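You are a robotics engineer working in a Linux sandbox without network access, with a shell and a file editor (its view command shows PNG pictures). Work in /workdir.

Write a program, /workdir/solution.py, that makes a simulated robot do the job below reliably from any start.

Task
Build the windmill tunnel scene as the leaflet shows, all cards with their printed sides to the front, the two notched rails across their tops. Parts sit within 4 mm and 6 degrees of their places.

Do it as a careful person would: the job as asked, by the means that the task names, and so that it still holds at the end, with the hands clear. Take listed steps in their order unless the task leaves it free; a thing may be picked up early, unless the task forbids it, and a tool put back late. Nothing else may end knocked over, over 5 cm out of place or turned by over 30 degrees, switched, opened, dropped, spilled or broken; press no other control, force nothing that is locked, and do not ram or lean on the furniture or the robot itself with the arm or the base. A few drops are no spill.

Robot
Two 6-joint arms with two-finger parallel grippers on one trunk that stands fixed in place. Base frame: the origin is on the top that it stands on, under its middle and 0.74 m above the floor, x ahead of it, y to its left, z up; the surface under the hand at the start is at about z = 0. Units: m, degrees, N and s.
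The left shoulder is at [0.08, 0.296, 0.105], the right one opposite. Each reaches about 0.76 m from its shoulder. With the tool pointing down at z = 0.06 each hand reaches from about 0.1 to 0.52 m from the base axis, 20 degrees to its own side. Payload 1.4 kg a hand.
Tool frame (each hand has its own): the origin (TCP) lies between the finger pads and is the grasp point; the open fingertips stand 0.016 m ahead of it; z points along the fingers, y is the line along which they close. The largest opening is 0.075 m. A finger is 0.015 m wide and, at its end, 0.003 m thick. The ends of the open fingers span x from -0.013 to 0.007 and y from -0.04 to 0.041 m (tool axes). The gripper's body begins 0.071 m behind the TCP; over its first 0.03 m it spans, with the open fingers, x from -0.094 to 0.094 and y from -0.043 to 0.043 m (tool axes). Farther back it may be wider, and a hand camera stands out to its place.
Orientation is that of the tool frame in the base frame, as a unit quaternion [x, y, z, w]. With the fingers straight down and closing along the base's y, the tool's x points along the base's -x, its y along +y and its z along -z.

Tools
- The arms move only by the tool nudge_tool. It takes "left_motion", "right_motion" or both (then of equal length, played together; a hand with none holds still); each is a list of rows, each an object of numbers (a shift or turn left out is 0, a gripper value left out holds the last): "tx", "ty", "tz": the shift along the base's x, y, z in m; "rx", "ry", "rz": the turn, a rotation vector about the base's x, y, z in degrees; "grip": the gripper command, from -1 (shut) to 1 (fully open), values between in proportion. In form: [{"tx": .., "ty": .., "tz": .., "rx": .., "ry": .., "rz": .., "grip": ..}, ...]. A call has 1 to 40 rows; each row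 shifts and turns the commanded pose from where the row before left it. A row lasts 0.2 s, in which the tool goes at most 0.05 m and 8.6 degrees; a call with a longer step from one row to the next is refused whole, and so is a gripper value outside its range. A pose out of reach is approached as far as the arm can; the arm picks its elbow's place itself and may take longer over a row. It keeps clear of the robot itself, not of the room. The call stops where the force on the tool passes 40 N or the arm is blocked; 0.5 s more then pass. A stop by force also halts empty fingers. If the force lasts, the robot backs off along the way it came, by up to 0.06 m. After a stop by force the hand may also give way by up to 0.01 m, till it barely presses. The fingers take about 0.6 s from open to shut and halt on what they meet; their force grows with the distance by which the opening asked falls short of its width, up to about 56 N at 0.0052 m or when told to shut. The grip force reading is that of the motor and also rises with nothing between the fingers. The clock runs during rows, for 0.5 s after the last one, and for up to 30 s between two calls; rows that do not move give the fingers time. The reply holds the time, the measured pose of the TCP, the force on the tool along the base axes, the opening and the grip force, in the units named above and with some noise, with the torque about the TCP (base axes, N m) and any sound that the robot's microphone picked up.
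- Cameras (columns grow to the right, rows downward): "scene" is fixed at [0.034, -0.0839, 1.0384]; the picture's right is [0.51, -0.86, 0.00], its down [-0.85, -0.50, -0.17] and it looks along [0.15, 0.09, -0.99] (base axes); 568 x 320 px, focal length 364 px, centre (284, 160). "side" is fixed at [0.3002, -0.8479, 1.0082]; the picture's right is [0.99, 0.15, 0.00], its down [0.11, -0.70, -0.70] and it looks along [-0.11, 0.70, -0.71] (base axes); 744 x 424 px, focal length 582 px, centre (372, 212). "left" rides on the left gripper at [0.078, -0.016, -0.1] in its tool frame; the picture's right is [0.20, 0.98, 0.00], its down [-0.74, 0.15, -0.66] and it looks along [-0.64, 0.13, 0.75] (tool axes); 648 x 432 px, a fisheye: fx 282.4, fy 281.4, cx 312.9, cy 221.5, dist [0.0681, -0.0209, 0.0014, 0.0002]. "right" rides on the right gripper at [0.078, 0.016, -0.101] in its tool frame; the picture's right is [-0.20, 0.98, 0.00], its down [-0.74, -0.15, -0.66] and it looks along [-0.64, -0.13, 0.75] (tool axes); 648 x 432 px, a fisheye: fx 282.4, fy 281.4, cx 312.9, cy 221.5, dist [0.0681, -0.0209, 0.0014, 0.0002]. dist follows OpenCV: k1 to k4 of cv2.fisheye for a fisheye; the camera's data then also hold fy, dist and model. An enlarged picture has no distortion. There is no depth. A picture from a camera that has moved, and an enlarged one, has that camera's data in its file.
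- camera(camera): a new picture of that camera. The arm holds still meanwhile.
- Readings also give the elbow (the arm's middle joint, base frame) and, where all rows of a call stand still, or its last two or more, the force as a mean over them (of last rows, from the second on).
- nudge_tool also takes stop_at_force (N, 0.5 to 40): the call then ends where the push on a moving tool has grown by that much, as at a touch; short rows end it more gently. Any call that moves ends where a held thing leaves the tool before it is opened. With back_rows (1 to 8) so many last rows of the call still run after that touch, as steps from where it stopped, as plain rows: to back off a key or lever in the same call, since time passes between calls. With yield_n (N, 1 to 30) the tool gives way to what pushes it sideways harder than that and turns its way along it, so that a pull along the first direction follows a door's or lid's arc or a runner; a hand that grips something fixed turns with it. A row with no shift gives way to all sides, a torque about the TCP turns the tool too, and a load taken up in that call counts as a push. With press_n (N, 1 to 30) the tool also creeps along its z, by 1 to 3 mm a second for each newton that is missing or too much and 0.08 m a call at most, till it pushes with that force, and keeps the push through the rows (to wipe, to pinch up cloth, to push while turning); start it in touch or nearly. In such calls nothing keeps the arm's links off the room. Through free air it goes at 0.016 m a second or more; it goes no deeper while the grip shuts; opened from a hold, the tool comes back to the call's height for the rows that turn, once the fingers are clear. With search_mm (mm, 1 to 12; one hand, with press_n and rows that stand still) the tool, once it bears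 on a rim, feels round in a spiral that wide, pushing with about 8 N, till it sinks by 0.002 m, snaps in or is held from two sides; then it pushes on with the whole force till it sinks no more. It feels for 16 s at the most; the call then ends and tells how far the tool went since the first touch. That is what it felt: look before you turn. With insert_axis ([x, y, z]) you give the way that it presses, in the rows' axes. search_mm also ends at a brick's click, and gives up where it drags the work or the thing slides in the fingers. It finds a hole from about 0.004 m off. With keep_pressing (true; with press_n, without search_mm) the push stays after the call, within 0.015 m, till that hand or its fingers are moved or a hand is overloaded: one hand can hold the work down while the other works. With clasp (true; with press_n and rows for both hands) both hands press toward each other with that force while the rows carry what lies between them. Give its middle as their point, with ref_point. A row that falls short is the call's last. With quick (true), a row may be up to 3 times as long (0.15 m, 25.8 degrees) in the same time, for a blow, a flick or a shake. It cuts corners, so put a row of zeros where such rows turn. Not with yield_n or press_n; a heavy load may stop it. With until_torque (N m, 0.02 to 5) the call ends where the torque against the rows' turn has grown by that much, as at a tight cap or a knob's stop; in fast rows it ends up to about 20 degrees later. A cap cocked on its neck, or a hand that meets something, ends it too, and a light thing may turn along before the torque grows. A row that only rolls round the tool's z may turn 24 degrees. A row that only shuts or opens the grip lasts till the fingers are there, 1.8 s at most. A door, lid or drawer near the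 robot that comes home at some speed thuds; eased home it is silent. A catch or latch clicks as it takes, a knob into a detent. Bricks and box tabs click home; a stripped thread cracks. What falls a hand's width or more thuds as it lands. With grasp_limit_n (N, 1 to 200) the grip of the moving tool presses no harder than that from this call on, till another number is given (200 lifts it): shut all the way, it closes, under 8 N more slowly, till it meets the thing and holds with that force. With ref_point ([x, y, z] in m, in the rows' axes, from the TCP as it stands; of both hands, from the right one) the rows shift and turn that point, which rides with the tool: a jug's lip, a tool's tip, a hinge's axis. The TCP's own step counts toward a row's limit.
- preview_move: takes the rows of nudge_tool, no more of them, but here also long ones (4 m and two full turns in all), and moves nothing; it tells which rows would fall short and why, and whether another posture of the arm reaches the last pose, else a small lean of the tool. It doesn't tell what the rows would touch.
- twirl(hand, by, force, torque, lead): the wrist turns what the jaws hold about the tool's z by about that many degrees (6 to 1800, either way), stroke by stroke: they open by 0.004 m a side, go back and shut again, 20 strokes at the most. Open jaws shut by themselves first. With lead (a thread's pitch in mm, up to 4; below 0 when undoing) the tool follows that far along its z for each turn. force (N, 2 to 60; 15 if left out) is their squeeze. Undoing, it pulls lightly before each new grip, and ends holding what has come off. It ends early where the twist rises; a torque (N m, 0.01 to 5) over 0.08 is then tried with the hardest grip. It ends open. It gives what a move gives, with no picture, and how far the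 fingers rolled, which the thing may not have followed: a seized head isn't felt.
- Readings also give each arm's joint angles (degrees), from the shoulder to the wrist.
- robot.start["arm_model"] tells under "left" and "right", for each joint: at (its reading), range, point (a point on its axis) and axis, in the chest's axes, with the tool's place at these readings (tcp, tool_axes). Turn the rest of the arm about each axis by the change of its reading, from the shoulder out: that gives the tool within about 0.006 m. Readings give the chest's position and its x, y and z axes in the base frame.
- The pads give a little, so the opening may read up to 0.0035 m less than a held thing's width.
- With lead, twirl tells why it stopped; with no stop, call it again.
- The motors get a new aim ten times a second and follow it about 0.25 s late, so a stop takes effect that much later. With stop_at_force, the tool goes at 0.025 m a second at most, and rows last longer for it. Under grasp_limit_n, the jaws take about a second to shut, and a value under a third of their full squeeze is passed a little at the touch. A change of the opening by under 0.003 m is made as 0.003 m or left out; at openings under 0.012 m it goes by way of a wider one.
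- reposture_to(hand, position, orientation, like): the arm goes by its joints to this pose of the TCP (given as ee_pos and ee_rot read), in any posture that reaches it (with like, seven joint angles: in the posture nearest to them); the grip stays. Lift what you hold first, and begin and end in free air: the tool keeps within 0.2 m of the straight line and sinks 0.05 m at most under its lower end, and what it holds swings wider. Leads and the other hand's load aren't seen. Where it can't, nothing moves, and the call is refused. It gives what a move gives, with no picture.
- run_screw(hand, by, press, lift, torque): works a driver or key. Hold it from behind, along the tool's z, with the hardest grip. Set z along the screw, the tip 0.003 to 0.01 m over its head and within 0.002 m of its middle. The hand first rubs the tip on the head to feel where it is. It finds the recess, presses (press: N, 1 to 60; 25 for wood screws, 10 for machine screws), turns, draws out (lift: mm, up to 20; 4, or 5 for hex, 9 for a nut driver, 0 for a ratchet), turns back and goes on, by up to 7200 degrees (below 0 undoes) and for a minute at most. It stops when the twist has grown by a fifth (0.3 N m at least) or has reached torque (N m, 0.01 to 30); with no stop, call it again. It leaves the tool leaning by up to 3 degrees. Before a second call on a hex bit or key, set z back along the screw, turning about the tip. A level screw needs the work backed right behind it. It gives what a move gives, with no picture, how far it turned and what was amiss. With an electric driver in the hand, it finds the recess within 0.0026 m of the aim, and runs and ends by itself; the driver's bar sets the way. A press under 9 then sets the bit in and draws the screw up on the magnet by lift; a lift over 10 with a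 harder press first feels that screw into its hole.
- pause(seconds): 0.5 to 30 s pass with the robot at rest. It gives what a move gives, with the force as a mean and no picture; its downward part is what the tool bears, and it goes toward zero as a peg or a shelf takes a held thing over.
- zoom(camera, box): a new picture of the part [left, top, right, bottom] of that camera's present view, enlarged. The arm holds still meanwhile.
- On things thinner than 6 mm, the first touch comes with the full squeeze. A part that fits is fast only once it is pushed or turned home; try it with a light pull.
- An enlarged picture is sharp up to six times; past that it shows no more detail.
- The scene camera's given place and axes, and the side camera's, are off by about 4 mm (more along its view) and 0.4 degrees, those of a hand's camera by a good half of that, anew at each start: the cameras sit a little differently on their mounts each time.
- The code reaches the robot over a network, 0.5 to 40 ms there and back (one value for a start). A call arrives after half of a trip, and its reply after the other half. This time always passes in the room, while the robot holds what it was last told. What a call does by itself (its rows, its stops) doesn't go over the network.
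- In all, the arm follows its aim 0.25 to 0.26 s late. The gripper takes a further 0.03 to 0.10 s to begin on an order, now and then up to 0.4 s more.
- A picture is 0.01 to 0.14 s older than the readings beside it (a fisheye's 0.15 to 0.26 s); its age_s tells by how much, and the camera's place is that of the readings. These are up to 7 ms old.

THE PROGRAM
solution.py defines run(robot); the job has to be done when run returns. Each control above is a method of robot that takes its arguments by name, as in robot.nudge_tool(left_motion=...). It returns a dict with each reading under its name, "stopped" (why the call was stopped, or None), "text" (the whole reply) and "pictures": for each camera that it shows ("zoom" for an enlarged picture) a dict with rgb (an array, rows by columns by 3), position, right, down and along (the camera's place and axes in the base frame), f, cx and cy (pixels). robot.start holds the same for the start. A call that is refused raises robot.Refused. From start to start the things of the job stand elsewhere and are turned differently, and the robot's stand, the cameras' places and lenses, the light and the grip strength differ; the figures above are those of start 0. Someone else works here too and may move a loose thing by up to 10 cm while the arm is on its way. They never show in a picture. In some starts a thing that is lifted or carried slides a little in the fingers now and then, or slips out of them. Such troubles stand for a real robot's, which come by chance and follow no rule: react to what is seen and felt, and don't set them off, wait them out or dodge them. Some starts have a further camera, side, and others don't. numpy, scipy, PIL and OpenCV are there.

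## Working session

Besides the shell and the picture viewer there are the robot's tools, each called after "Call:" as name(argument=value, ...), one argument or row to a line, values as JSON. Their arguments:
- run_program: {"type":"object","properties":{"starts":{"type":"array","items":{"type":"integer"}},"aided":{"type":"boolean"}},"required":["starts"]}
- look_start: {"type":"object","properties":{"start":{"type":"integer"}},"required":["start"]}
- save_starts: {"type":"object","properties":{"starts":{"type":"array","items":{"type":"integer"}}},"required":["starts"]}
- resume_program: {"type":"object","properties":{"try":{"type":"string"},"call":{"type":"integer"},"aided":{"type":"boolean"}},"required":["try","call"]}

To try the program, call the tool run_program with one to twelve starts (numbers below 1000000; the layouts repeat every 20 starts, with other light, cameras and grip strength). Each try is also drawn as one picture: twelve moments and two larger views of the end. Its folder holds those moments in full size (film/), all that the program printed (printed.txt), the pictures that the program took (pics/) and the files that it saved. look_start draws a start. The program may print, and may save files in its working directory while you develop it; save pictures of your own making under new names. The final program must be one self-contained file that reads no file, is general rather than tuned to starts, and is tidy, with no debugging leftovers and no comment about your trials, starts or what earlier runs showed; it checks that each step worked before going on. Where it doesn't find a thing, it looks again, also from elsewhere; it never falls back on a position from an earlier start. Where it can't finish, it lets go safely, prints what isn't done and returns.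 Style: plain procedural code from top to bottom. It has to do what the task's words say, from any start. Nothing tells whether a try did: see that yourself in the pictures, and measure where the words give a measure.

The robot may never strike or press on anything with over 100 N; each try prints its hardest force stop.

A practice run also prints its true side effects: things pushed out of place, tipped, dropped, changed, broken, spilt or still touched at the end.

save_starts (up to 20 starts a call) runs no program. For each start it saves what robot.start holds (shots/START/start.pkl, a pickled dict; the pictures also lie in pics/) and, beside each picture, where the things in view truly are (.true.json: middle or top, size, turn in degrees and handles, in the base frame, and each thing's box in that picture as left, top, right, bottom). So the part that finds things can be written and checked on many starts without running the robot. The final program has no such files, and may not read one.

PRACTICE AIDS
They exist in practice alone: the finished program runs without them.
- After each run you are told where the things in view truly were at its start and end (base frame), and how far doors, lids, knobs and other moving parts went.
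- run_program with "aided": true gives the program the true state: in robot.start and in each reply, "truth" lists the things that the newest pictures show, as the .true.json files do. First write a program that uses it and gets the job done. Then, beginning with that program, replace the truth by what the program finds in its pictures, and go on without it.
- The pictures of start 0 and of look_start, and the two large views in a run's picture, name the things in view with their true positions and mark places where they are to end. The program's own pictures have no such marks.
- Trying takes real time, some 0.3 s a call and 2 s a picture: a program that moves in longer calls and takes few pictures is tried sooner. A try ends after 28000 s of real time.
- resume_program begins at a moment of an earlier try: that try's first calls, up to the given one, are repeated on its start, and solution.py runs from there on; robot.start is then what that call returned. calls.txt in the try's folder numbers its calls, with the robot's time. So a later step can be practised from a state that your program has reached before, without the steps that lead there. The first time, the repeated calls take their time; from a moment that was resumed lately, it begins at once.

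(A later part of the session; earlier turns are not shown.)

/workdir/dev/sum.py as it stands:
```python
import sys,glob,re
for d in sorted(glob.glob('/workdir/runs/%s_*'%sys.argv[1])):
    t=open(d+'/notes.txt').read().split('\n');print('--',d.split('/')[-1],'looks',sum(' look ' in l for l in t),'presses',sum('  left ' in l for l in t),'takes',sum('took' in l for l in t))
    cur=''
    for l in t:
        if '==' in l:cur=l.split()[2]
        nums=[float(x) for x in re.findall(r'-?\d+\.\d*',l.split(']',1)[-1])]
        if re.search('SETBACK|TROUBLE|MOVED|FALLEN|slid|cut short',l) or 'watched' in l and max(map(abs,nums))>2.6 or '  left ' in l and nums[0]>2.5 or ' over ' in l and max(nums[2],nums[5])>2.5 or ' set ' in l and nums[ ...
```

Call:
run_program(
  starts=[29,31,33,20,32,34,35,36,38,39],
  aided=true,
)

```text
start 29: the program ran to its end; ended at 734 s after 640 calls; force stops 0; side effects: none; picture: runs/018_start29/film.png
truly, at the start (base frame, m): slotted base middle [0.346, 0.104, 0.012], turned -85.0 degrees; cream arch card middle [0.438, 0.314, 0.063], turned -90.0 degrees; pink tulip card middle [0.42, -0.151, 0.063], turned -104.0 degrees; yellow fence card middle [0.366, 0.314, 0.063], turned -90.0 degrees; green tree card middle [0.455, -0.16, 0.063], turned -104.0 degrees; red windmill card middle [0.385, -0.143, 0.063], turned -104.0 degrees; blue sky card middle [0.402, 0.314, 0.063], turned -90.0 degrees; white title card middle [0.349, -0.134, 0.023], turned -104.0 degrees; battery tea light middle [0.275, -0.078, 0.018], turned -104.0 degrees; notched top rail middle [0.18, 0.263, 0.012], turned -26.0 degrees; notched top rail middle [0.263, 0.307, 0.012], turned 2.0 degrees; spacing stick middle [0.36, -0.29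, 0.007], turned 0.0 degrees; spacing stick middle [0.36, -0.345, 0.007], turned 0.0 degrees; card rack middle [0.404, 0.314, 0.01], turned -90.0 degrees; letter d block middle [0.365, -0.417, 0.012], turned -90.0 degrees; letter t block middle [0.44, -0.417, 0.012], turned -90.0 degrees
truly, at the end (base frame, m): slotted base middle [0.346, 0.104, 0.012], turned -85.0 degrees; cream arch card middle [0.28, 0.098, 0.066], turned -85.0 degrees; pink tulip card middle [0.302, 0.1, 0.066], turned -85.0 degrees; yellow fence card middle [0.324, 0.102, 0.066], turned -85.0 degrees; green tree card middle [0.346, 0.104, 0.066], turned -85.0 degrees; red windmill card middle [0.368, 0.105, 0.066], turned -86.0 degrees; blue sky card middle [0.39, 0.107, 0.066], turned -85.0 degrees; white title card middle [0.252, 0.096, 0.026], turned -85.0 degrees; battery tea light middle [0.427, 0.11, 0.033], turned -65.0 degrees; notched top rail middle [0.332, 0.147, 0.121], turned 94.0 degrees; notched top rail middle [0.339, 0.058, 0.121], turned -86.0 degrees; red clamp bar middle [0.238, -0.63, 0.005], turned -90.0 degrees; thumb nut middle [0.227, -0.48, 0.006], turned 90.0 degrees; letter e block middle [0.29, -0.485, 0.012], turned -90.0 degrees; brad tin middle [0.305, 0.655, 0.008], turned -80.0 degrees; letter n block middle [0.29, -0.417, 0.012], turned -90.0 degrees

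start 31: the program ran to its end; ended at 812 s after 767 calls; force stops 0; side effects: none; picture: runs/018_start31/film.png
truly, at the start (base frame, m): slotted base middle [0.339, 0.054, 0.012], turned -93.0 degrees; cream arch card middle [0.405, 0.238, 0.063], turned -97.0 degrees; pink tulip card middle [0.3, -0.197, 0.063], turned -86.0 degrees; yellow fence card middle [0.338, 0.247, 0.063], turned -97.0 degrees; green tree card middle [0.336, -0.194, 0.063], turned -86.0 degrees; red windmill card middle [0.264, -0.199, 0.063], turned -86.0 degrees; blue sky card middle [0.369, 0.243, 0.063], turned -97.0 degrees; white title card middle [0.227, -0.201, 0.023], turned -86.0 degrees; battery tea light middle [0.166, -0.203, 0.018], turned 153.0 degrees; notched top rail middle [0.114, 0.166, 0.012], turned -1.0 degrees; notched top rail middle [0.158, 0.219, 0.012], turned -10.0 degrees; card rack middle [0.371, 0.243, 0.01], turned -97.0 degrees; spacing stick middle [0.31, -0.34, 0.007], turned 0.0 degrees; spacing stick middle [0.31, -0.395, 0.007], turned 0.0 degrees; card rack middle [0.281, -0.198, 0.01], turned -86.0 degrees; letter t block middle [0.39, -0.467, 0.012], turned -90.0 degrees
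truly, at the end (base frame, m): slotted base middle [0.339, 0.054, 0.012], turned -93.0 degrees; cream arch card middle [0.274, 0.057, 0.066], turned -93.0 degrees; pink tulip card middle [0.296, 0.055, 0.066], turned -93.0 degrees; yellow fence card middle [0.318, 0.054, 0.066], turned -93.0 degrees; green tree card middle [0.34, 0.053, 0.066], turned -93.0 degrees; red windmill card middle [0.362, 0.052, 0.066], turned -93.0 degrees; blue sky card middle [0.384, 0.051, 0.066], turned -93.0 degrees; white title card middle [0.245, 0.058, 0.026], turned -93.0 degrees; battery tea light middle [0.421, 0.05, 0.033], turned -151.0 degrees; notched top rail middle [0.331, 0.099, 0.121], turned 87.0 degrees; notched top rail middle [0.326, 0.009, 0.121], turned -93.0 degrees; thumb nut middle [0.177, -0.53, 0.006], turned 90.0 degrees; letter e block middle [0.24, -0.535, 0.012], turned -90.0 degrees; brad tin middle [0.255, 0.605, 0.008], turned -80.0 degrees; letter n block middle [0.24, -0.467, 0.012], turned -90.0 degrees; red clamp bar middle [0.188, -0.68, 0.005], turned -90.0 degrees
truly, parts that move: teal mailer right inner wall turns from 90 (shut) to 0 (open) degrees: -0 at the start, -0 to -0 on the way, -0 at the end

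start 33: the program ran to its end; ended at 888 s after 810 calls; force stops 2, the hardest at 40 N; side effects: none; picture: runs/018_start33/film.png
truly, at the start (base frame, m): slotted base middle [0.375, 0.1, 0.012], turned -84.0 degrees; cream arch card middle [0.474, 0.314, 0.063], turned -89.0 degrees; pink tulip card middle [0.446, -0.128, 0.063], turned -108.0 degrees; yellow fence card middle [0.402, 0.313, 0.063], turned -89.0 degrees; green tree card middle [0.48, -0.14, 0.063], turned -108.0 degrees; red windmill card middle [0.412, -0.117, 0.063], turned -108.0 degrees; blue sky card middle [0.438, 0.313, 0.063], turned -89.0 degrees; white title card middle [0.376, -0.105, 0.023], turned -108.0 degrees; battery tea light middle [0.146, 0.068, 0.018], turned -102.0 degrees; notched top rail middle [0.187, 0.29, 0.012], turned -36.0 degrees; notched top rail middle [0.295, 0.295, 0.012], turned -5.0 degrees; spacing stick middle [0.36, -0.29, 0.007], turned 0.0 degrees; spacing stick middle [0.36, -0.345, 0.007], turned 0.0 degrees; letter d block middle [0.365, -0.417, 0.012], turned -90.0 degrees; letter t block middle [0.44, -0.417, 0.012], turned -90.0 degrees; card rack middle [0.439, 0.313, 0.01], turned -89.0 degrees
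truly, at the end (base frame, m): slotted base middle [0.375, 0.101, 0.012], turned -84.0 degrees; cream arch card middle [0.307, 0.093, 0.066], turned -84.0 degrees; pink tulip card middle [0.329, 0.095, 0.066], turned -84.0 degrees; yellow fence card middle [0.35, 0.101, 0.074], turned -83.0 degrees; green tree card middle [0.372, 0.104, 0.073], turned -83.0 degrees; red windmill card middle [0.395, 0.103, 0.066], turned -84.0 degrees; blue sky card middle [0.417, 0.105, 0.066], turned -84.0 degrees; white title card middle [0.281, 0.09, 0.026], turned -84.0 degrees; battery tea light middle [0.456, 0.11, 0.033], turned 176.0 degrees; notched top rail middle [0.365, 0.051, 0.124], turned 97.0 degrees; notched top rail middle [0.355, 0.139, 0.134], turned -84.0 degrees; thumb nut middle [0.227, -0.48, 0.006], turned 90.0 degrees; red clamp bar middle [0.238, -0.63, 0.005], turned -90.0 degrees; letter e block middle [0.29, -0.485, 0.012], turned -90.0 degrees; brad tin middle [0.305, 0.655, 0.008], turned -80.0 degrees; letter n block middle [0.29, -0.417, 0.012], turned -90.0 degrees
Setback: the fingers don't get round the red

start 20: the program ran to its end; ended at 774 s after 690 calls; force stops 0; side effects: none; picture: runs/018_start20/film.png
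truly, at the start (base frame, m): slotted base middle [0.353, 0.106, 0.012], turned -89.0 degrees; cream arch card middle [0.392, 0.311, 0.063], turned -67.0 degrees; pink tulip card middle [0.32, -0.136, 0.063], turned -56.0 degrees; yellow fence card middle [0.325, 0.284, 0.063], turned -67.0 degrees; green tree card middle [0.35, -0.116, 0.063], turned -56.0 degrees; red windmill card middle [0.291, -0.157, 0.063], turned -56.0 degrees; blue sky card middle [0.358, 0.298, 0.063], turned -67.0 degrees; white title card middle [0.26, -0.178, 0.023], turned -56.0 degrees; battery tea light middle [0.077, 0.074, 0.018], turned -74.0 degrees; notched top rail middle [0.161, 0.311, 0.012], turned 22.0 degrees; notched top rail middle [0.222, 0.279, 0.012], turned 1.0 degrees; card rack middle [0.36, 0.298, 0.01], turned -67.0 degrees; spacing stick middle [0.31, -0.29, 0.007], turned 0.0 degrees; spacing stick middle [0.31, -0.345, 0.007], turned 0.0 degrees; letter t block middle [0.39, -0.417, 0.012], turned -90.0 degrees; letter d block middle [0.315, -0.417, 0.012], turned -90.0 degrees
truly, at the end (base frame, m): slotted base middle [0.353, 0.106, 0.012], turned -89.0 degrees; cream arch card middle [0.289, 0.105, 0.066], turned -89.0 degrees; pink tulip card middle [0.311, 0.106, 0.066], turned -89.0 degrees; yellow fence card middle [0.333, 0.106, 0.066], turned -89.0 degrees; green tree card middle [0.355, 0.106, 0.066], turned -89.0 degrees; red windmill card middle [0.377, 0.107, 0.066], turned -89.0 degrees; blue sky card middle [0.399, 0.107, 0.066], turned -89.0 degrees; white title card middle [0.258, 0.104, 0.026], turned -89.0 degrees; battery tea light middle [0.434, 0.107, 0.033], turned -148.0 degrees; notched top rail middle [0.347, 0.062, 0.121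], turned -89.0 degrees; notched top rail middle [0.346, 0.151, 0.121], turned 91.0 degrees; thumb nut middle [0.177, -0.48, 0.006], turned 90.0 degrees; red clamp bar middle [0.188, -0.63, 0.005], turned -90.0 degrees; letter e block middle [0.24, -0.485, 0.012], turned -90.0 degrees; brad tin middle [0.255, 0.655, 0.008], turned -80.0 degrees; letter n block middle [0.24, -0.417, 0.012], turned -90.0 degrees
truly, parts that move: teal mailer right inner wall turns from 90 (shut) to 0 (open) degrees: -0 at the start, -0 to -0 on the way, -0 at the end
Setback: the light isn't where it was

start 32: the program ran to its end; ended at 762 s after 677 calls; force stops 0; side effects: none; picture: runs/018_start32/film.png
truly, at the start (base frame, m): slotted base middle [0.335, 0.102, 0.012], turned -83.0 degrees; cream arch card middle [0.429, 0.312, 0.063], turned -94.0 degrees; pink tulip card middle [0.368, -0.085, 0.063], turned -94.0 degrees; yellow fence card middle [0.357, 0.318, 0.063], turned -94.0 degrees; green tree card middle [0.404, -0.087, 0.063], turned -94.0 degrees; red windmill card middle [0.332, -0.082, 0.063], turned -94.0 degrees; blue sky card middle [0.393, 0.315, 0.063], turned -94.0 degrees; white title card middle [0.294, -0.079, 0.023], turned -94.0 degrees; battery tea light middle [0.139, 0.123, 0.018], turned 2.0 degrees; notched top rail middle [0.129, 0.234, 0.012], turned 0.0 degrees; notched top rail middle [0.191, 0.238, 0.012], turned 5.0 degrees; spacing stick middle [0.36, -0.29, 0.007], turned 0.0 degrees; spacing stick middle [0.36, -0.345, 0.007], turned 0.0 degrees; card rack middle [0.395, 0.315, 0.01], turned -94.0 degrees; letter d block middle [0.365, -0.417, 0.012], turned -90.0 degrees; letter t block middle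 [0.44, -0.417, 0.012], turned -90.0 degrees
truly, at the end (base frame, m): slotted base middle [0.335, 0.102, 0.012], turned -83.0 degrees; cream arch card middle [0.27, 0.094, 0.066], turned -83.0 degrees; pink tulip card middle [0.292, 0.097, 0.066], turned -83.0 degrees; yellow fence card middle [0.314, 0.099, 0.066], turned -83.0 degrees; green tree card middle [0.336, 0.102, 0.066], turned -83.0 degrees; red windmill card middle [0.357, 0.105, 0.066], turned -83.0 degrees; blue sky card middle [0.379, 0.107, 0.066], turned -83.0 degrees; white title card middle [0.241, 0.091, 0.026], turned -83.0 degrees; battery tea light middle [0.416, 0.112, 0.033], turned -64.0 degrees; notched top rail middle [0.33, 0.056, 0.121], turned -84.0 degrees; notched top rail middle [0.319, 0.145, 0.121], turned 97.0 degrees; thumb nut middle [0.227, -0.48, 0.006], turned 90.0 degrees; red clamp bar middle [0.238, -0.63, 0.005], turned -90.0 degrees; letter e block middle [0.29, -0.485, 0.012], turned -90.0 degrees; brad tin middle [0.305, 0.655, 0.008], turned -80.0 degrees; letter n block middle [0.29, -0.417, 0.012], turned -90.0 degrees
Setback: the rail 1 isn't where it was

start 34: the program ran to its end; ended at 762 s after 648 calls; force stops 0; side effects: none; picture: runs/018_start34/film.png
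truly, at the start (base frame, m): slotted base middle [0.4, 0.101, 0.012], turned -85.0 degrees; cream arch card middle [0.445, 0.282, 0.063], turned -92.0 degrees; pink tulip card middle [0.426, -0.118, 0.063], turned -65.0 degrees; yellow fence card middle [0.373, 0.285, 0.063], turned -92.0 degrees; green tree card middle [0.458, -0.102, 0.063], turned -65.0 degrees; red windmill card middle [0.393, -0.133, 0.063], turned -65.0 degrees; blue sky card middle [0.409, 0.284, 0.063], turned -92.0 degrees; white title card middle [0.359, -0.149, 0.023], turned -65.0 degrees; battery tea light middle [0.155, 0.098, 0.018], turned -91.0 degrees; notched top rail middle [0.219, 0.293, 0.012], turned 28.0 degrees; notched top rail middle [0.31, 0.319, 0.012], turned 6.0 degrees; spacing stick middle [0.36, -0.29, 0.007], turned 0.0 degrees; spacing stick middle [0.36, -0.345, 0.007], turned 0.0 degrees; card rack middle [0.411, 0.283, 0.01], turned -92.0 degrees; letter d block middle [0.365, -0.417, 0.012], turned -90.0 degrees; letter t block middle [0.44, -0.417, 0.012], turned -90.0 degrees
truly, at the end (base frame, m): slotted base middle [0.4, 0.101, 0.012], turned -85.0 degrees; cream arch card middle [0.334, 0.095, 0.066], turned -85.0 degrees; pink tulip card middle [0.356, 0.097, 0.066], turned -85.0 degrees; yellow fence card middle [0.378, 0.099, 0.066], turned -85.0 degrees; green tree card middle [0.4, 0.101, 0.066], turned -85.0 degrees; red windmill card middle [0.422, 0.103, 0.066], turned -85.0 degrees; blue sky card middle [0.444, 0.105, 0.066], turned -85.0 degrees; white title card middle [0.305, 0.092, 0.026], turned -85.0 degrees; battery tea light middle [0.481, 0.109, 0.033], turned 156.0 degrees; notched top rail middle [0.385, 0.144, 0.121],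 turned 95.0 degrees; notched top rail middle [0.393, 0.055, 0.121], turned -85.0 degrees; thumb nut middle [0.227, -0.48, 0.006], turned 90.0 degrees; red clamp bar middle [0.238, -0.63, 0.005], turned -90.0 degrees; letter e block middle [0.29, -0.485, 0.012], turned -90.0 degrees; brad tin middle [0.305, 0.655, 0.008], turned -80.0 degrees; letter n block middle [0.29, -0.417, 0.012], turned -90.0 degrees

start 35: the program ran to its end; ended at 771 s after 683 calls; force stops 0; side effects: none; picture: runs/018_start35/film.png
truly, at the start (base frame, m): slotted base middle [0.362, 0.125, 0.012], turned -86.0 degrees; cream arch card middle [0.459, 0.348, 0.063], turned -89.0 degrees; pink tulip card middle [0.369, -0.093, 0.063], turned -120.0 degrees; yellow fence card middle [0.387, 0.346, 0.063], turned -89.0 degrees; green tree card middle [0.4, -0.111, 0.063], turned -120.0 degrees; red windmill card middle [0.338, -0.075, 0.063], turned -120.0 degrees; blue sky card middle [0.423, 0.347, 0.063], turned -89.0 degrees; white title card middle [0.305, -0.056, 0.023], turned -120.0 degrees; battery tea light middle [0.158, 0.074, 0.018], turned 135.0 degrees; notched top rail middle [0.173, 0.278, 0.012], turned 2.0 degrees; notched top rail middle [0.25, 0.299, 0.012], turned -169.0 degrees; spacing stick middle [0.36, -0.295, 0.007], turned 0.0 degrees; spacing stick middle [0.36, -0.24, 0.007], turned 0.0 degrees; card rack middle [0.425, 0.347, 0.01], turned -89.0 degrees; letter d block middle [0.365, -0.367, 0.012], turned -90.0 degrees; letter t block middle [0.44, -0.367, 0.012], turned -90.0 degrees
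truly, at the end (base frame, m): slotted base middle [0.362, 0.125, 0.012], turned -86.0 degrees; cream arch card middle [0.296, 0.12, 0.066], turned -86.0 degrees; pink tulip card middle [0.318, 0.122, 0.066], turned -86.0 degrees; yellow fence card middle [0.34, 0.123, 0.066], turned -86.0 degrees; green tree card middle [0.363, 0.125, 0.066], turned -86.0 degrees; red windmill card middle [0.384, 0.126, 0.066], turned -86.0 degrees; blue sky card middle [0.406, 0.128, 0.066], turned -86.0 degrees; white title card middle [0.268, 0.118, 0.026], turned -86.0 degrees; battery tea light middle [0.443, 0.13, 0.033], turned 94.0 degrees; notched top rail middle [0.355, 0.079, 0.121], turned -86.0 degrees; notched top rail middle [0.348, 0.168, 0.121], turned -86.0 degrees; red clamp bar middle [0.238, -0.58, 0.005], turned -90.0 degrees; thumb nut middle [0.227, -0.43, 0.006], turned 90.0 degrees; letter e block middle [0.29, -0.435, 0.012], turned -90.0 degrees; brad tin middle [0.305, 0.705, 0.008], turned -80.0 degrees; type chase middle [0.375, -0.58, 0.013], turned -90.0 degrees
Setback: the light isn't where it was

start 36: the program ran to its end; ended at 744 s after 657 calls; force stops 0; side effects: none; picture: runs/018_start36/film.png
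truly, at the start (base frame, m): slotted base middle [0.35, 0.089, 0.012], turned -86.0 degrees; cream arch card middle [0.437, 0.293, 0.063], turned -92.0 degrees; pink tulip card middle [0.434, -0.141, 0.063], turned -118.0 degrees; yellow fence card middle [0.365, 0.295, 0.063], turned -92.0 degrees; green tree card middle [0.466, -0.158, 0.063], turned -118.0 degrees; red windmill card middle [0.402, -0.124, 0.063], turned -118.0 degrees; blue sky card middle [0.401, 0.294, 0.063], turned -92.0 degrees; white title card middle [0.369, -0.106, 0.023], turned -118.0 degrees; battery tea light middle [0.201, -0.064, 0.018], turned -128.0 degrees; notched top rail middle [0.174, 0.159, 0.012], turned -9.0 degrees; notched top rail middle [0.268, 0.306, 0.012], turned 130.0 degrees; spacing stick middle [0.36, -0.29, 0.007], turned 0.0 degrees; spacing stick middle [0.36, -0.345, 0.007], turned 0.0 degrees; card rack middle [0.402, 0.294, 0.01], turned -92.0 degrees; letter d block middle [0.365, -0.417, 0.012], turned -90.0 degrees; letter t block middle [0.44, -0.417, 0.012], turned -90.0 degrees
truly, at the end (base frame, m): slotted base middle [0.35, 0.089, 0.012], turned -86.0 degrees; cream arch card middle [0.284, 0.084, 0.066], turned -86.0 degrees; pink tulip card middle [0.306, 0.085, 0.066], turned -86.0 degrees; yellow fence card middle [0.328, 0.087, 0.066], turned -86.0 degrees; green tree card middle [0.35, 0.089, 0.066], turned -86.0 degrees; red windmill card middle [0.372, 0.091, 0.066], turned -86.0 degrees; blue sky card middle [0.394, 0.092, 0.066], turned -86.0 degrees; white title card middle [0.255, 0.082, 0.026], turned -86.0 degrees; battery tea light middle [0.431, 0.095, 0.033], turned 74.0 degrees; notched top rail middle [0.335, 0.133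, 0.121], turned 94.0 degrees; notched top rail middle [0.342, 0.043, 0.121], turned 94.0 degrees; thumb nut middle [0.227, -0.48, 0.006], turned 90.0 degrees; red clamp bar middle [0.238, -0.63, 0.005], turned -90.0 degrees; brad tin middle [0.305, 0.655, 0.008], turned -80.0 degrees; letter e block middle [0.29, -0.485, 0.012], turned -90.0 degrees; letter n block middle [0.29, -0.417, 0.012], turned -90.0 degrees

start 38: the program ran to its end; ended at 743 s after 679 calls; force stops 0; side effects: none; picture: runs/018_start38/film.png
truly, at the start (base frame, m): slotted base middle [0.332, 0.091, 0.012], turned -91.0 degrees; cream arch card middle [0.424, 0.284, 0.063], turned -99.0 degrees; pink tulip card middle [0.382, -0.137, 0.063], turned -80.0 degrees; yellow fence card middle [0.353, 0.295, 0.063], turned -99.0 degrees; green tree card middle [0.418, -0.131, 0.063], turned -80.0 degrees; red windmill card middle [0.347, -0.143, 0.063], turned -80.0 degrees; blue sky card middle [0.388, 0.29, 0.063], turned -99.0 degrees; white title card middle [0.31, -0.15, 0.023], turned -80.0 degrees; battery tea light middle [0.186, -0.083, 0.018], turned -97.0 degrees; notched top rail middle [0.201, 0.279, 0.012], turned 2.0 degrees; notched top rail middle [0.254, 0.297, 0.012], turned 5.0 degrees; spacing stick middle [0.36, -0.29, 0.007], turned 0.0 degrees; spacing stick middle [0.36, -0.345, 0.007], turned 0.0 degrees; card rack middle [0.39, 0.289, 0.01], turned -99.0 degrees; letter d block middle [0.365, -0.417, 0.012], turned -90.0 degrees; letter t block middle [0.44, -0.417, 0.012], turned -90.0 degrees
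truly, at the end (base frame, m): slotted base middle [0.332, 0.091, 0.012], turned -91.0 degrees; cream arch card middle [0.267, 0.093, 0.066], turned -91.0 degrees; pink tulip card middle [0.288, 0.092, 0.066], turned -91.0 degrees; yellow fence card middle [0.31, 0.092, 0.066], turned -91.0 degrees; green tree card middle [0.332, 0.091, 0.066], turned -91.0 degrees; red windmill card middle [0.355, 0.09, 0.066], turned -91.0 degrees; blue sky card middle [0.376, 0.09, 0.066], turned -92.0 degrees; white title card middle [0.238, 0.094, 0.026], turned -91.0 degrees; battery tea light middle [0.414, 0.089, 0.033], turned -71.0 degrees; notched top rail middle [0.322, 0.136, 0.121], turned -91.0 degrees; notched top rail middle [0.32, 0.047, 0.121], turned 89.0 degrees; thumb nut middle [0.227, -0.48, 0.006], turned 90.0 degrees; red clamp bar middle [0.238, -0.63, 0.005], turned -90.0 degrees; letter e block middle [0.29, -0.485, 0.012], turned -90.0 degrees; letter n block middle [0.29, -0.417, 0.012], turned -90.0 degrees; brad tin middle [0.305, 0.655, 0.008], turned -80.0 degrees

start 39: the program ran to its end; ended at 506 s after 545 calls; force stops 0; side effects: none; picture: runs/018_start39/film.png
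truly, at the start (base frame, m): slotted base middle [0.338, 0.151, 0.012], turned -96.0 degrees; cream arch card middle [0.407, 0.335, 0.063], turned -104.0 degrees; pink tulip card middle [0.384, -0.048, 0.063], turned -104.0 degrees; yellow fence card middle [0.337, 0.353, 0.063], turned -104.0 degrees; green tree card middle [0.419, -0.057, 0.063], turned -104.0 degrees; red windmill card middle [0.349, -0.039, 0.063], turned -104.0 degrees; blue sky card middle [0.372, 0.344, 0.063], turned -104.0 degrees; white title card middle [0.312, -0.03, 0.023], turned -104.0 degrees; battery tea light middle [0.153, -0.022, 0.018], turned -109.0 degrees; notched top rail middle [0.173, 0.25, 0.012], turned -169.0 degrees; notched top rail middle [0.249, 0.323, 0.012], turned 24.0 degrees; letter t block middle [0.39, -0.367, 0.012], turned -90.0 degrees; spacing stick middle [0.31, -0.295, 0.007], turned 0.0 degrees; spacing stick middle [0.31, -0.24, 0.007], turned 0.0 degrees; letter d block middle [0.315, -0.367, 0.012], turned -90.0 degrees; letter a block middle [0.39, -0.435, 0.012], turned -90.0 degrees
truly, at the end (base frame, m): slotted base middle [0.308, 0.149, 0.012], turned -95.0 degrees; cream arch card middle [0.407, 0.335, 0.063], turned -104.0 degrees; pink tulip card middle [0.384, -0.048, 0.063], turned -104.0 degrees; yellow fence card middle [0.338, 0.353, 0.063], turned -104.0 degrees; green tree card middle [0.419, -0.057, 0.063], turned -104.0 degrees; red windmill card middle [0.328, 0.146, 0.066], turned -95.0 degrees; blue sky card middle [0.352, 0.144, 0.066], turned -95.0 degrees; white title card middle [0.312, -0.03, 0.023], turned -104.0 degrees; battery tea light middle [0.413, 0.14, 0.041], turned -114.0 degrees; notched top rail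 middle [0.173, 0.25, 0.012], turned -169.0 degrees; notched top rail middle [0.249, 0.323, 0.012], turned 24.0 degrees; red clamp bar middle [0.188, -0.58, 0.005], turned -90.0 degrees; letter e block middle [0.24, -0.435, 0.012], turned -90.0 degrees; thumb nut middle [0.177, -0.43, 0.006], turned 90.0 degrees; type chase middle [0.325, -0.58, 0.013], turned -90.0 degrees; leaf block middle [0.315, -0.435, 0.012], turned -90.0 degrees
Setback: the blue doesn't go into its place
Setback: the rack 2 isn't where it was
Setback: the rack 2 isn't where it was
Setback: the rack 2 isn't where it was
Setback: the rack 2 isn't where it was
Setback: the rack 2 isn't where it was
Setback: the rack 2 isn't where it was
Setback: the rack 2 isn't where it was
Setback: the rack 2 isn't where it was
TROUBLE the green couldn't be brought to its place
```

```bash
cd /workdir; wc -l src/*.py dev/aided.py dev/debug.py; ls; python3 dev/sum.py 018
```

```text
   87 src/a_geo.py
   62 src/b_arm.py
  131 src/c_shapes.py
  243 src/d_fit.py
  355 src/e_move.py
  232 src/g_look.py
  143 src/h_task.py
  167 src/i_do.py
   40 dev/aided.py
   52 dev/debug.py
 1512 total
build.sh
dev
pics
runs
shots
solution.py
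src
start0
-- 018_start20 looks 21 presses 10 takes 10
   light [15] SETBACK the light isn't where it was
   light [17] MOVED light [ 65. -29.   0.] -2.9999999999999916 0
   light [20]   left 4.4
   title [77]   over [[-0.3, 0.5, 11.9], [-0.1, 0.5, 12.5]] [ 0.5 -9.8 -0.2]
-- 018_start29 looks 21 presses 10 takes 10
   title [74]   over [[0.0, 0.3, 12.5], [0.7, 0.3, 13.1]] [  0.5 -10.4  -0.6]
-- 018_start31 looks 31 presses 13 takes 10
   light [17]   left 4.6
   red [27]   watched [[0.1, 3.4, -1.3], [-0.3, 3.4, 0.4]]
   red [29]   left 15.0
   red [32]   left 13.4
   red [35]   left 14.9
   rail [76] cut short: None ['left hand out of reach, approached as far as the arm can: row 17 (row 17: the arm would meet the other arm; short by 0.005 m and 1.0 degrees)']
   rail [76] cut short: None ['left hand out of reach, approached as far as the arm can: row 1 (row 1: the arm would meet the other arm; short by 0.004 m and 7.0 degrees)']
   rail [76] cut short: None ['left hand out of reach, approached as far as the arm can: row 1 (row 1: the arm would meet the other arm; short by 0.011 m and 6.0 degrees)']
   rail [76] cut short: None ['left hand out of reach, approached as far as the arm can: row 1 (row 1: the arm would meet the other arm; short by 0.003 m and 5.0 degrees)']
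   rail [76] cut short: None ['left hand out of reach, approached as far as the arm can: row 1 (row 1: the arm would meet the other arm; short by 0.008 m and 6.0 degrees)']
   title [87]   over [[0.4, 0.9, 10.4], [0.5, 0.9, 10.7]] [  0.3 -10.8  -0.1]
-- 018_start32 looks 22 presses 11 takes 10
   rail [56] SETBACK the rail 1 isn't where it was
   rail [62]   watched [[-2.2, 0.2, 1.0], [-2.2, 0.5, 3.0]]
   title [76]   left 3.4
   title [77]   over [[1.0, 1.3, 14.6], [1.4, 1.3, 15.3]] [  0.5 -10.5  -0.4]
   title [81]   over [[0.3, 0.7, 9.9], [0.3, 0.7, 10.3]] [  0.3 -10.1  -0.1]
-- 018_start33 looks 36 presses 14 takes 10
   red [27] cut short: stopped in row 3 (left hand): the force on the tool passed its limit at 40 N (the readings are from after the stop); the commanded pose is now the measure
   red [27] cut short: stopped in row 2 (left hand): the force on the tool passed its limit at 40 N (the readings are from after the stop); the commanded pose is now the measure
   red [27] SETBACK the fingers don't get round the red
   red [27] cut short: None ['left hand out of reach, approached as far as the arm can: row 32 (row 32: joint 4 at its end (1 is at the shoulder); short by 0.009 m and 3.0 degre
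   green [39]   watched [[0.6, 11.0, -0.2], [0.2, 11.0, 0.2]]
   green [41]   left 15.3
   green [43]   watched [[0.6, -10.8, 0.7], [0.4, -10.8, 0.6]]
   green [45]   left 12.4
   green [48]   left 13.5
   rail [76]   watched [[2.7, 0.7, -14.4], [1.6, 0.2, 2.6]]
   rail [78]   left 8.4
   rail [91]   over [[-2.6, 0.8, 12.5], [-2.7, -1.9, 13.1]] [ 2.  -0.3 -1.1]
   title [92] cut short: None ['left hand out of reach, approached as far as the arm can: row 6 (row 6: joint 4 at its end (1 is at the shoulder); short by 0.014 m and 2.0 degrees
   title [92] cut short: None ['left hand out of reach, approached as far as the arm can: row 2 (row 2: joint 4 at its end (1 is at the shoulder); short by 0.013 m and 1.0 degrees
   title [96]   over [[-0.3, 0.1, 11.9], [-0.1, 0.1, 11.9]] [  0.  -10.   -0.2]
-- 018_start34 looks 20 presses 10 takes 10
   title [73]   over [[0.4, 1.0, 10.5], [0.6, 1.0, 10.8]] [  0.2 -10.2  -0.2]
-- 018_start35 looks 21 presses 10 takes 10
   light [15] SETBACK the light isn't where it was
   light [17] MOVED light [-24. -77.   0.] 0.0 0
   light [21]   left 3.8
   title [77]   over [[0.0, 0.9, 12.3], [-0.1, 0.9, 12.7]] [  0.3 -10.1   0.1]
-- 018_start36 looks 22 presses 11 takes 10
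   light [17]   left 6.4
   title [75]   over [[1.0, 0.8, 9.9], [1.1, 0.7, 11.6]] [ 1.4 -9.8 -0.2]
-- 018_start38 looks 25 presses 11 takes 10
   red [28]   left 11.9
   title [79]   over [[-0.4, 1.2, 10.8], [-0.5, 1.2, 11.3]] [  0.4 -10.1  -0. ]
-- 018_start39 looks 26 presses 12 takes 3
   light [18]   left 5.4
   blue [23]   left 15.1
   blue [26]   left 15.3
   blue [29]   left 16.3
   blue [32]   left 15.4
   blue [35]   left 15.1
   blue [38]   left 13.9
   blue [41]   left 15.3
   blue [44]   left 15.2
   blue [44] SETBACK the blue doesn't go into its place
   blue [46] MOVED base [-32.4  -3.    0.3] -2.0391986944144826 0
   blue [50]   left 15.6
   green [62] SETBACK the rack 2 isn't where it was
   green [65] SETBACK the rack 2 isn't where it was
   green [68] SETBACK the rack 2 isn't where it was
   green [71] SETBACK the rack 2 isn't where it was
   green [74] SETBACK the rack 2 isn't where it was
   green [77] SETBACK the rack 2 isn't where it was
   green [80] SETBACK the rack 2 isn't where it was
   green [83] SETBACK the rack 2 isn't where it was
   green [85] TROUBLE the green couldn't be brought to its place
```

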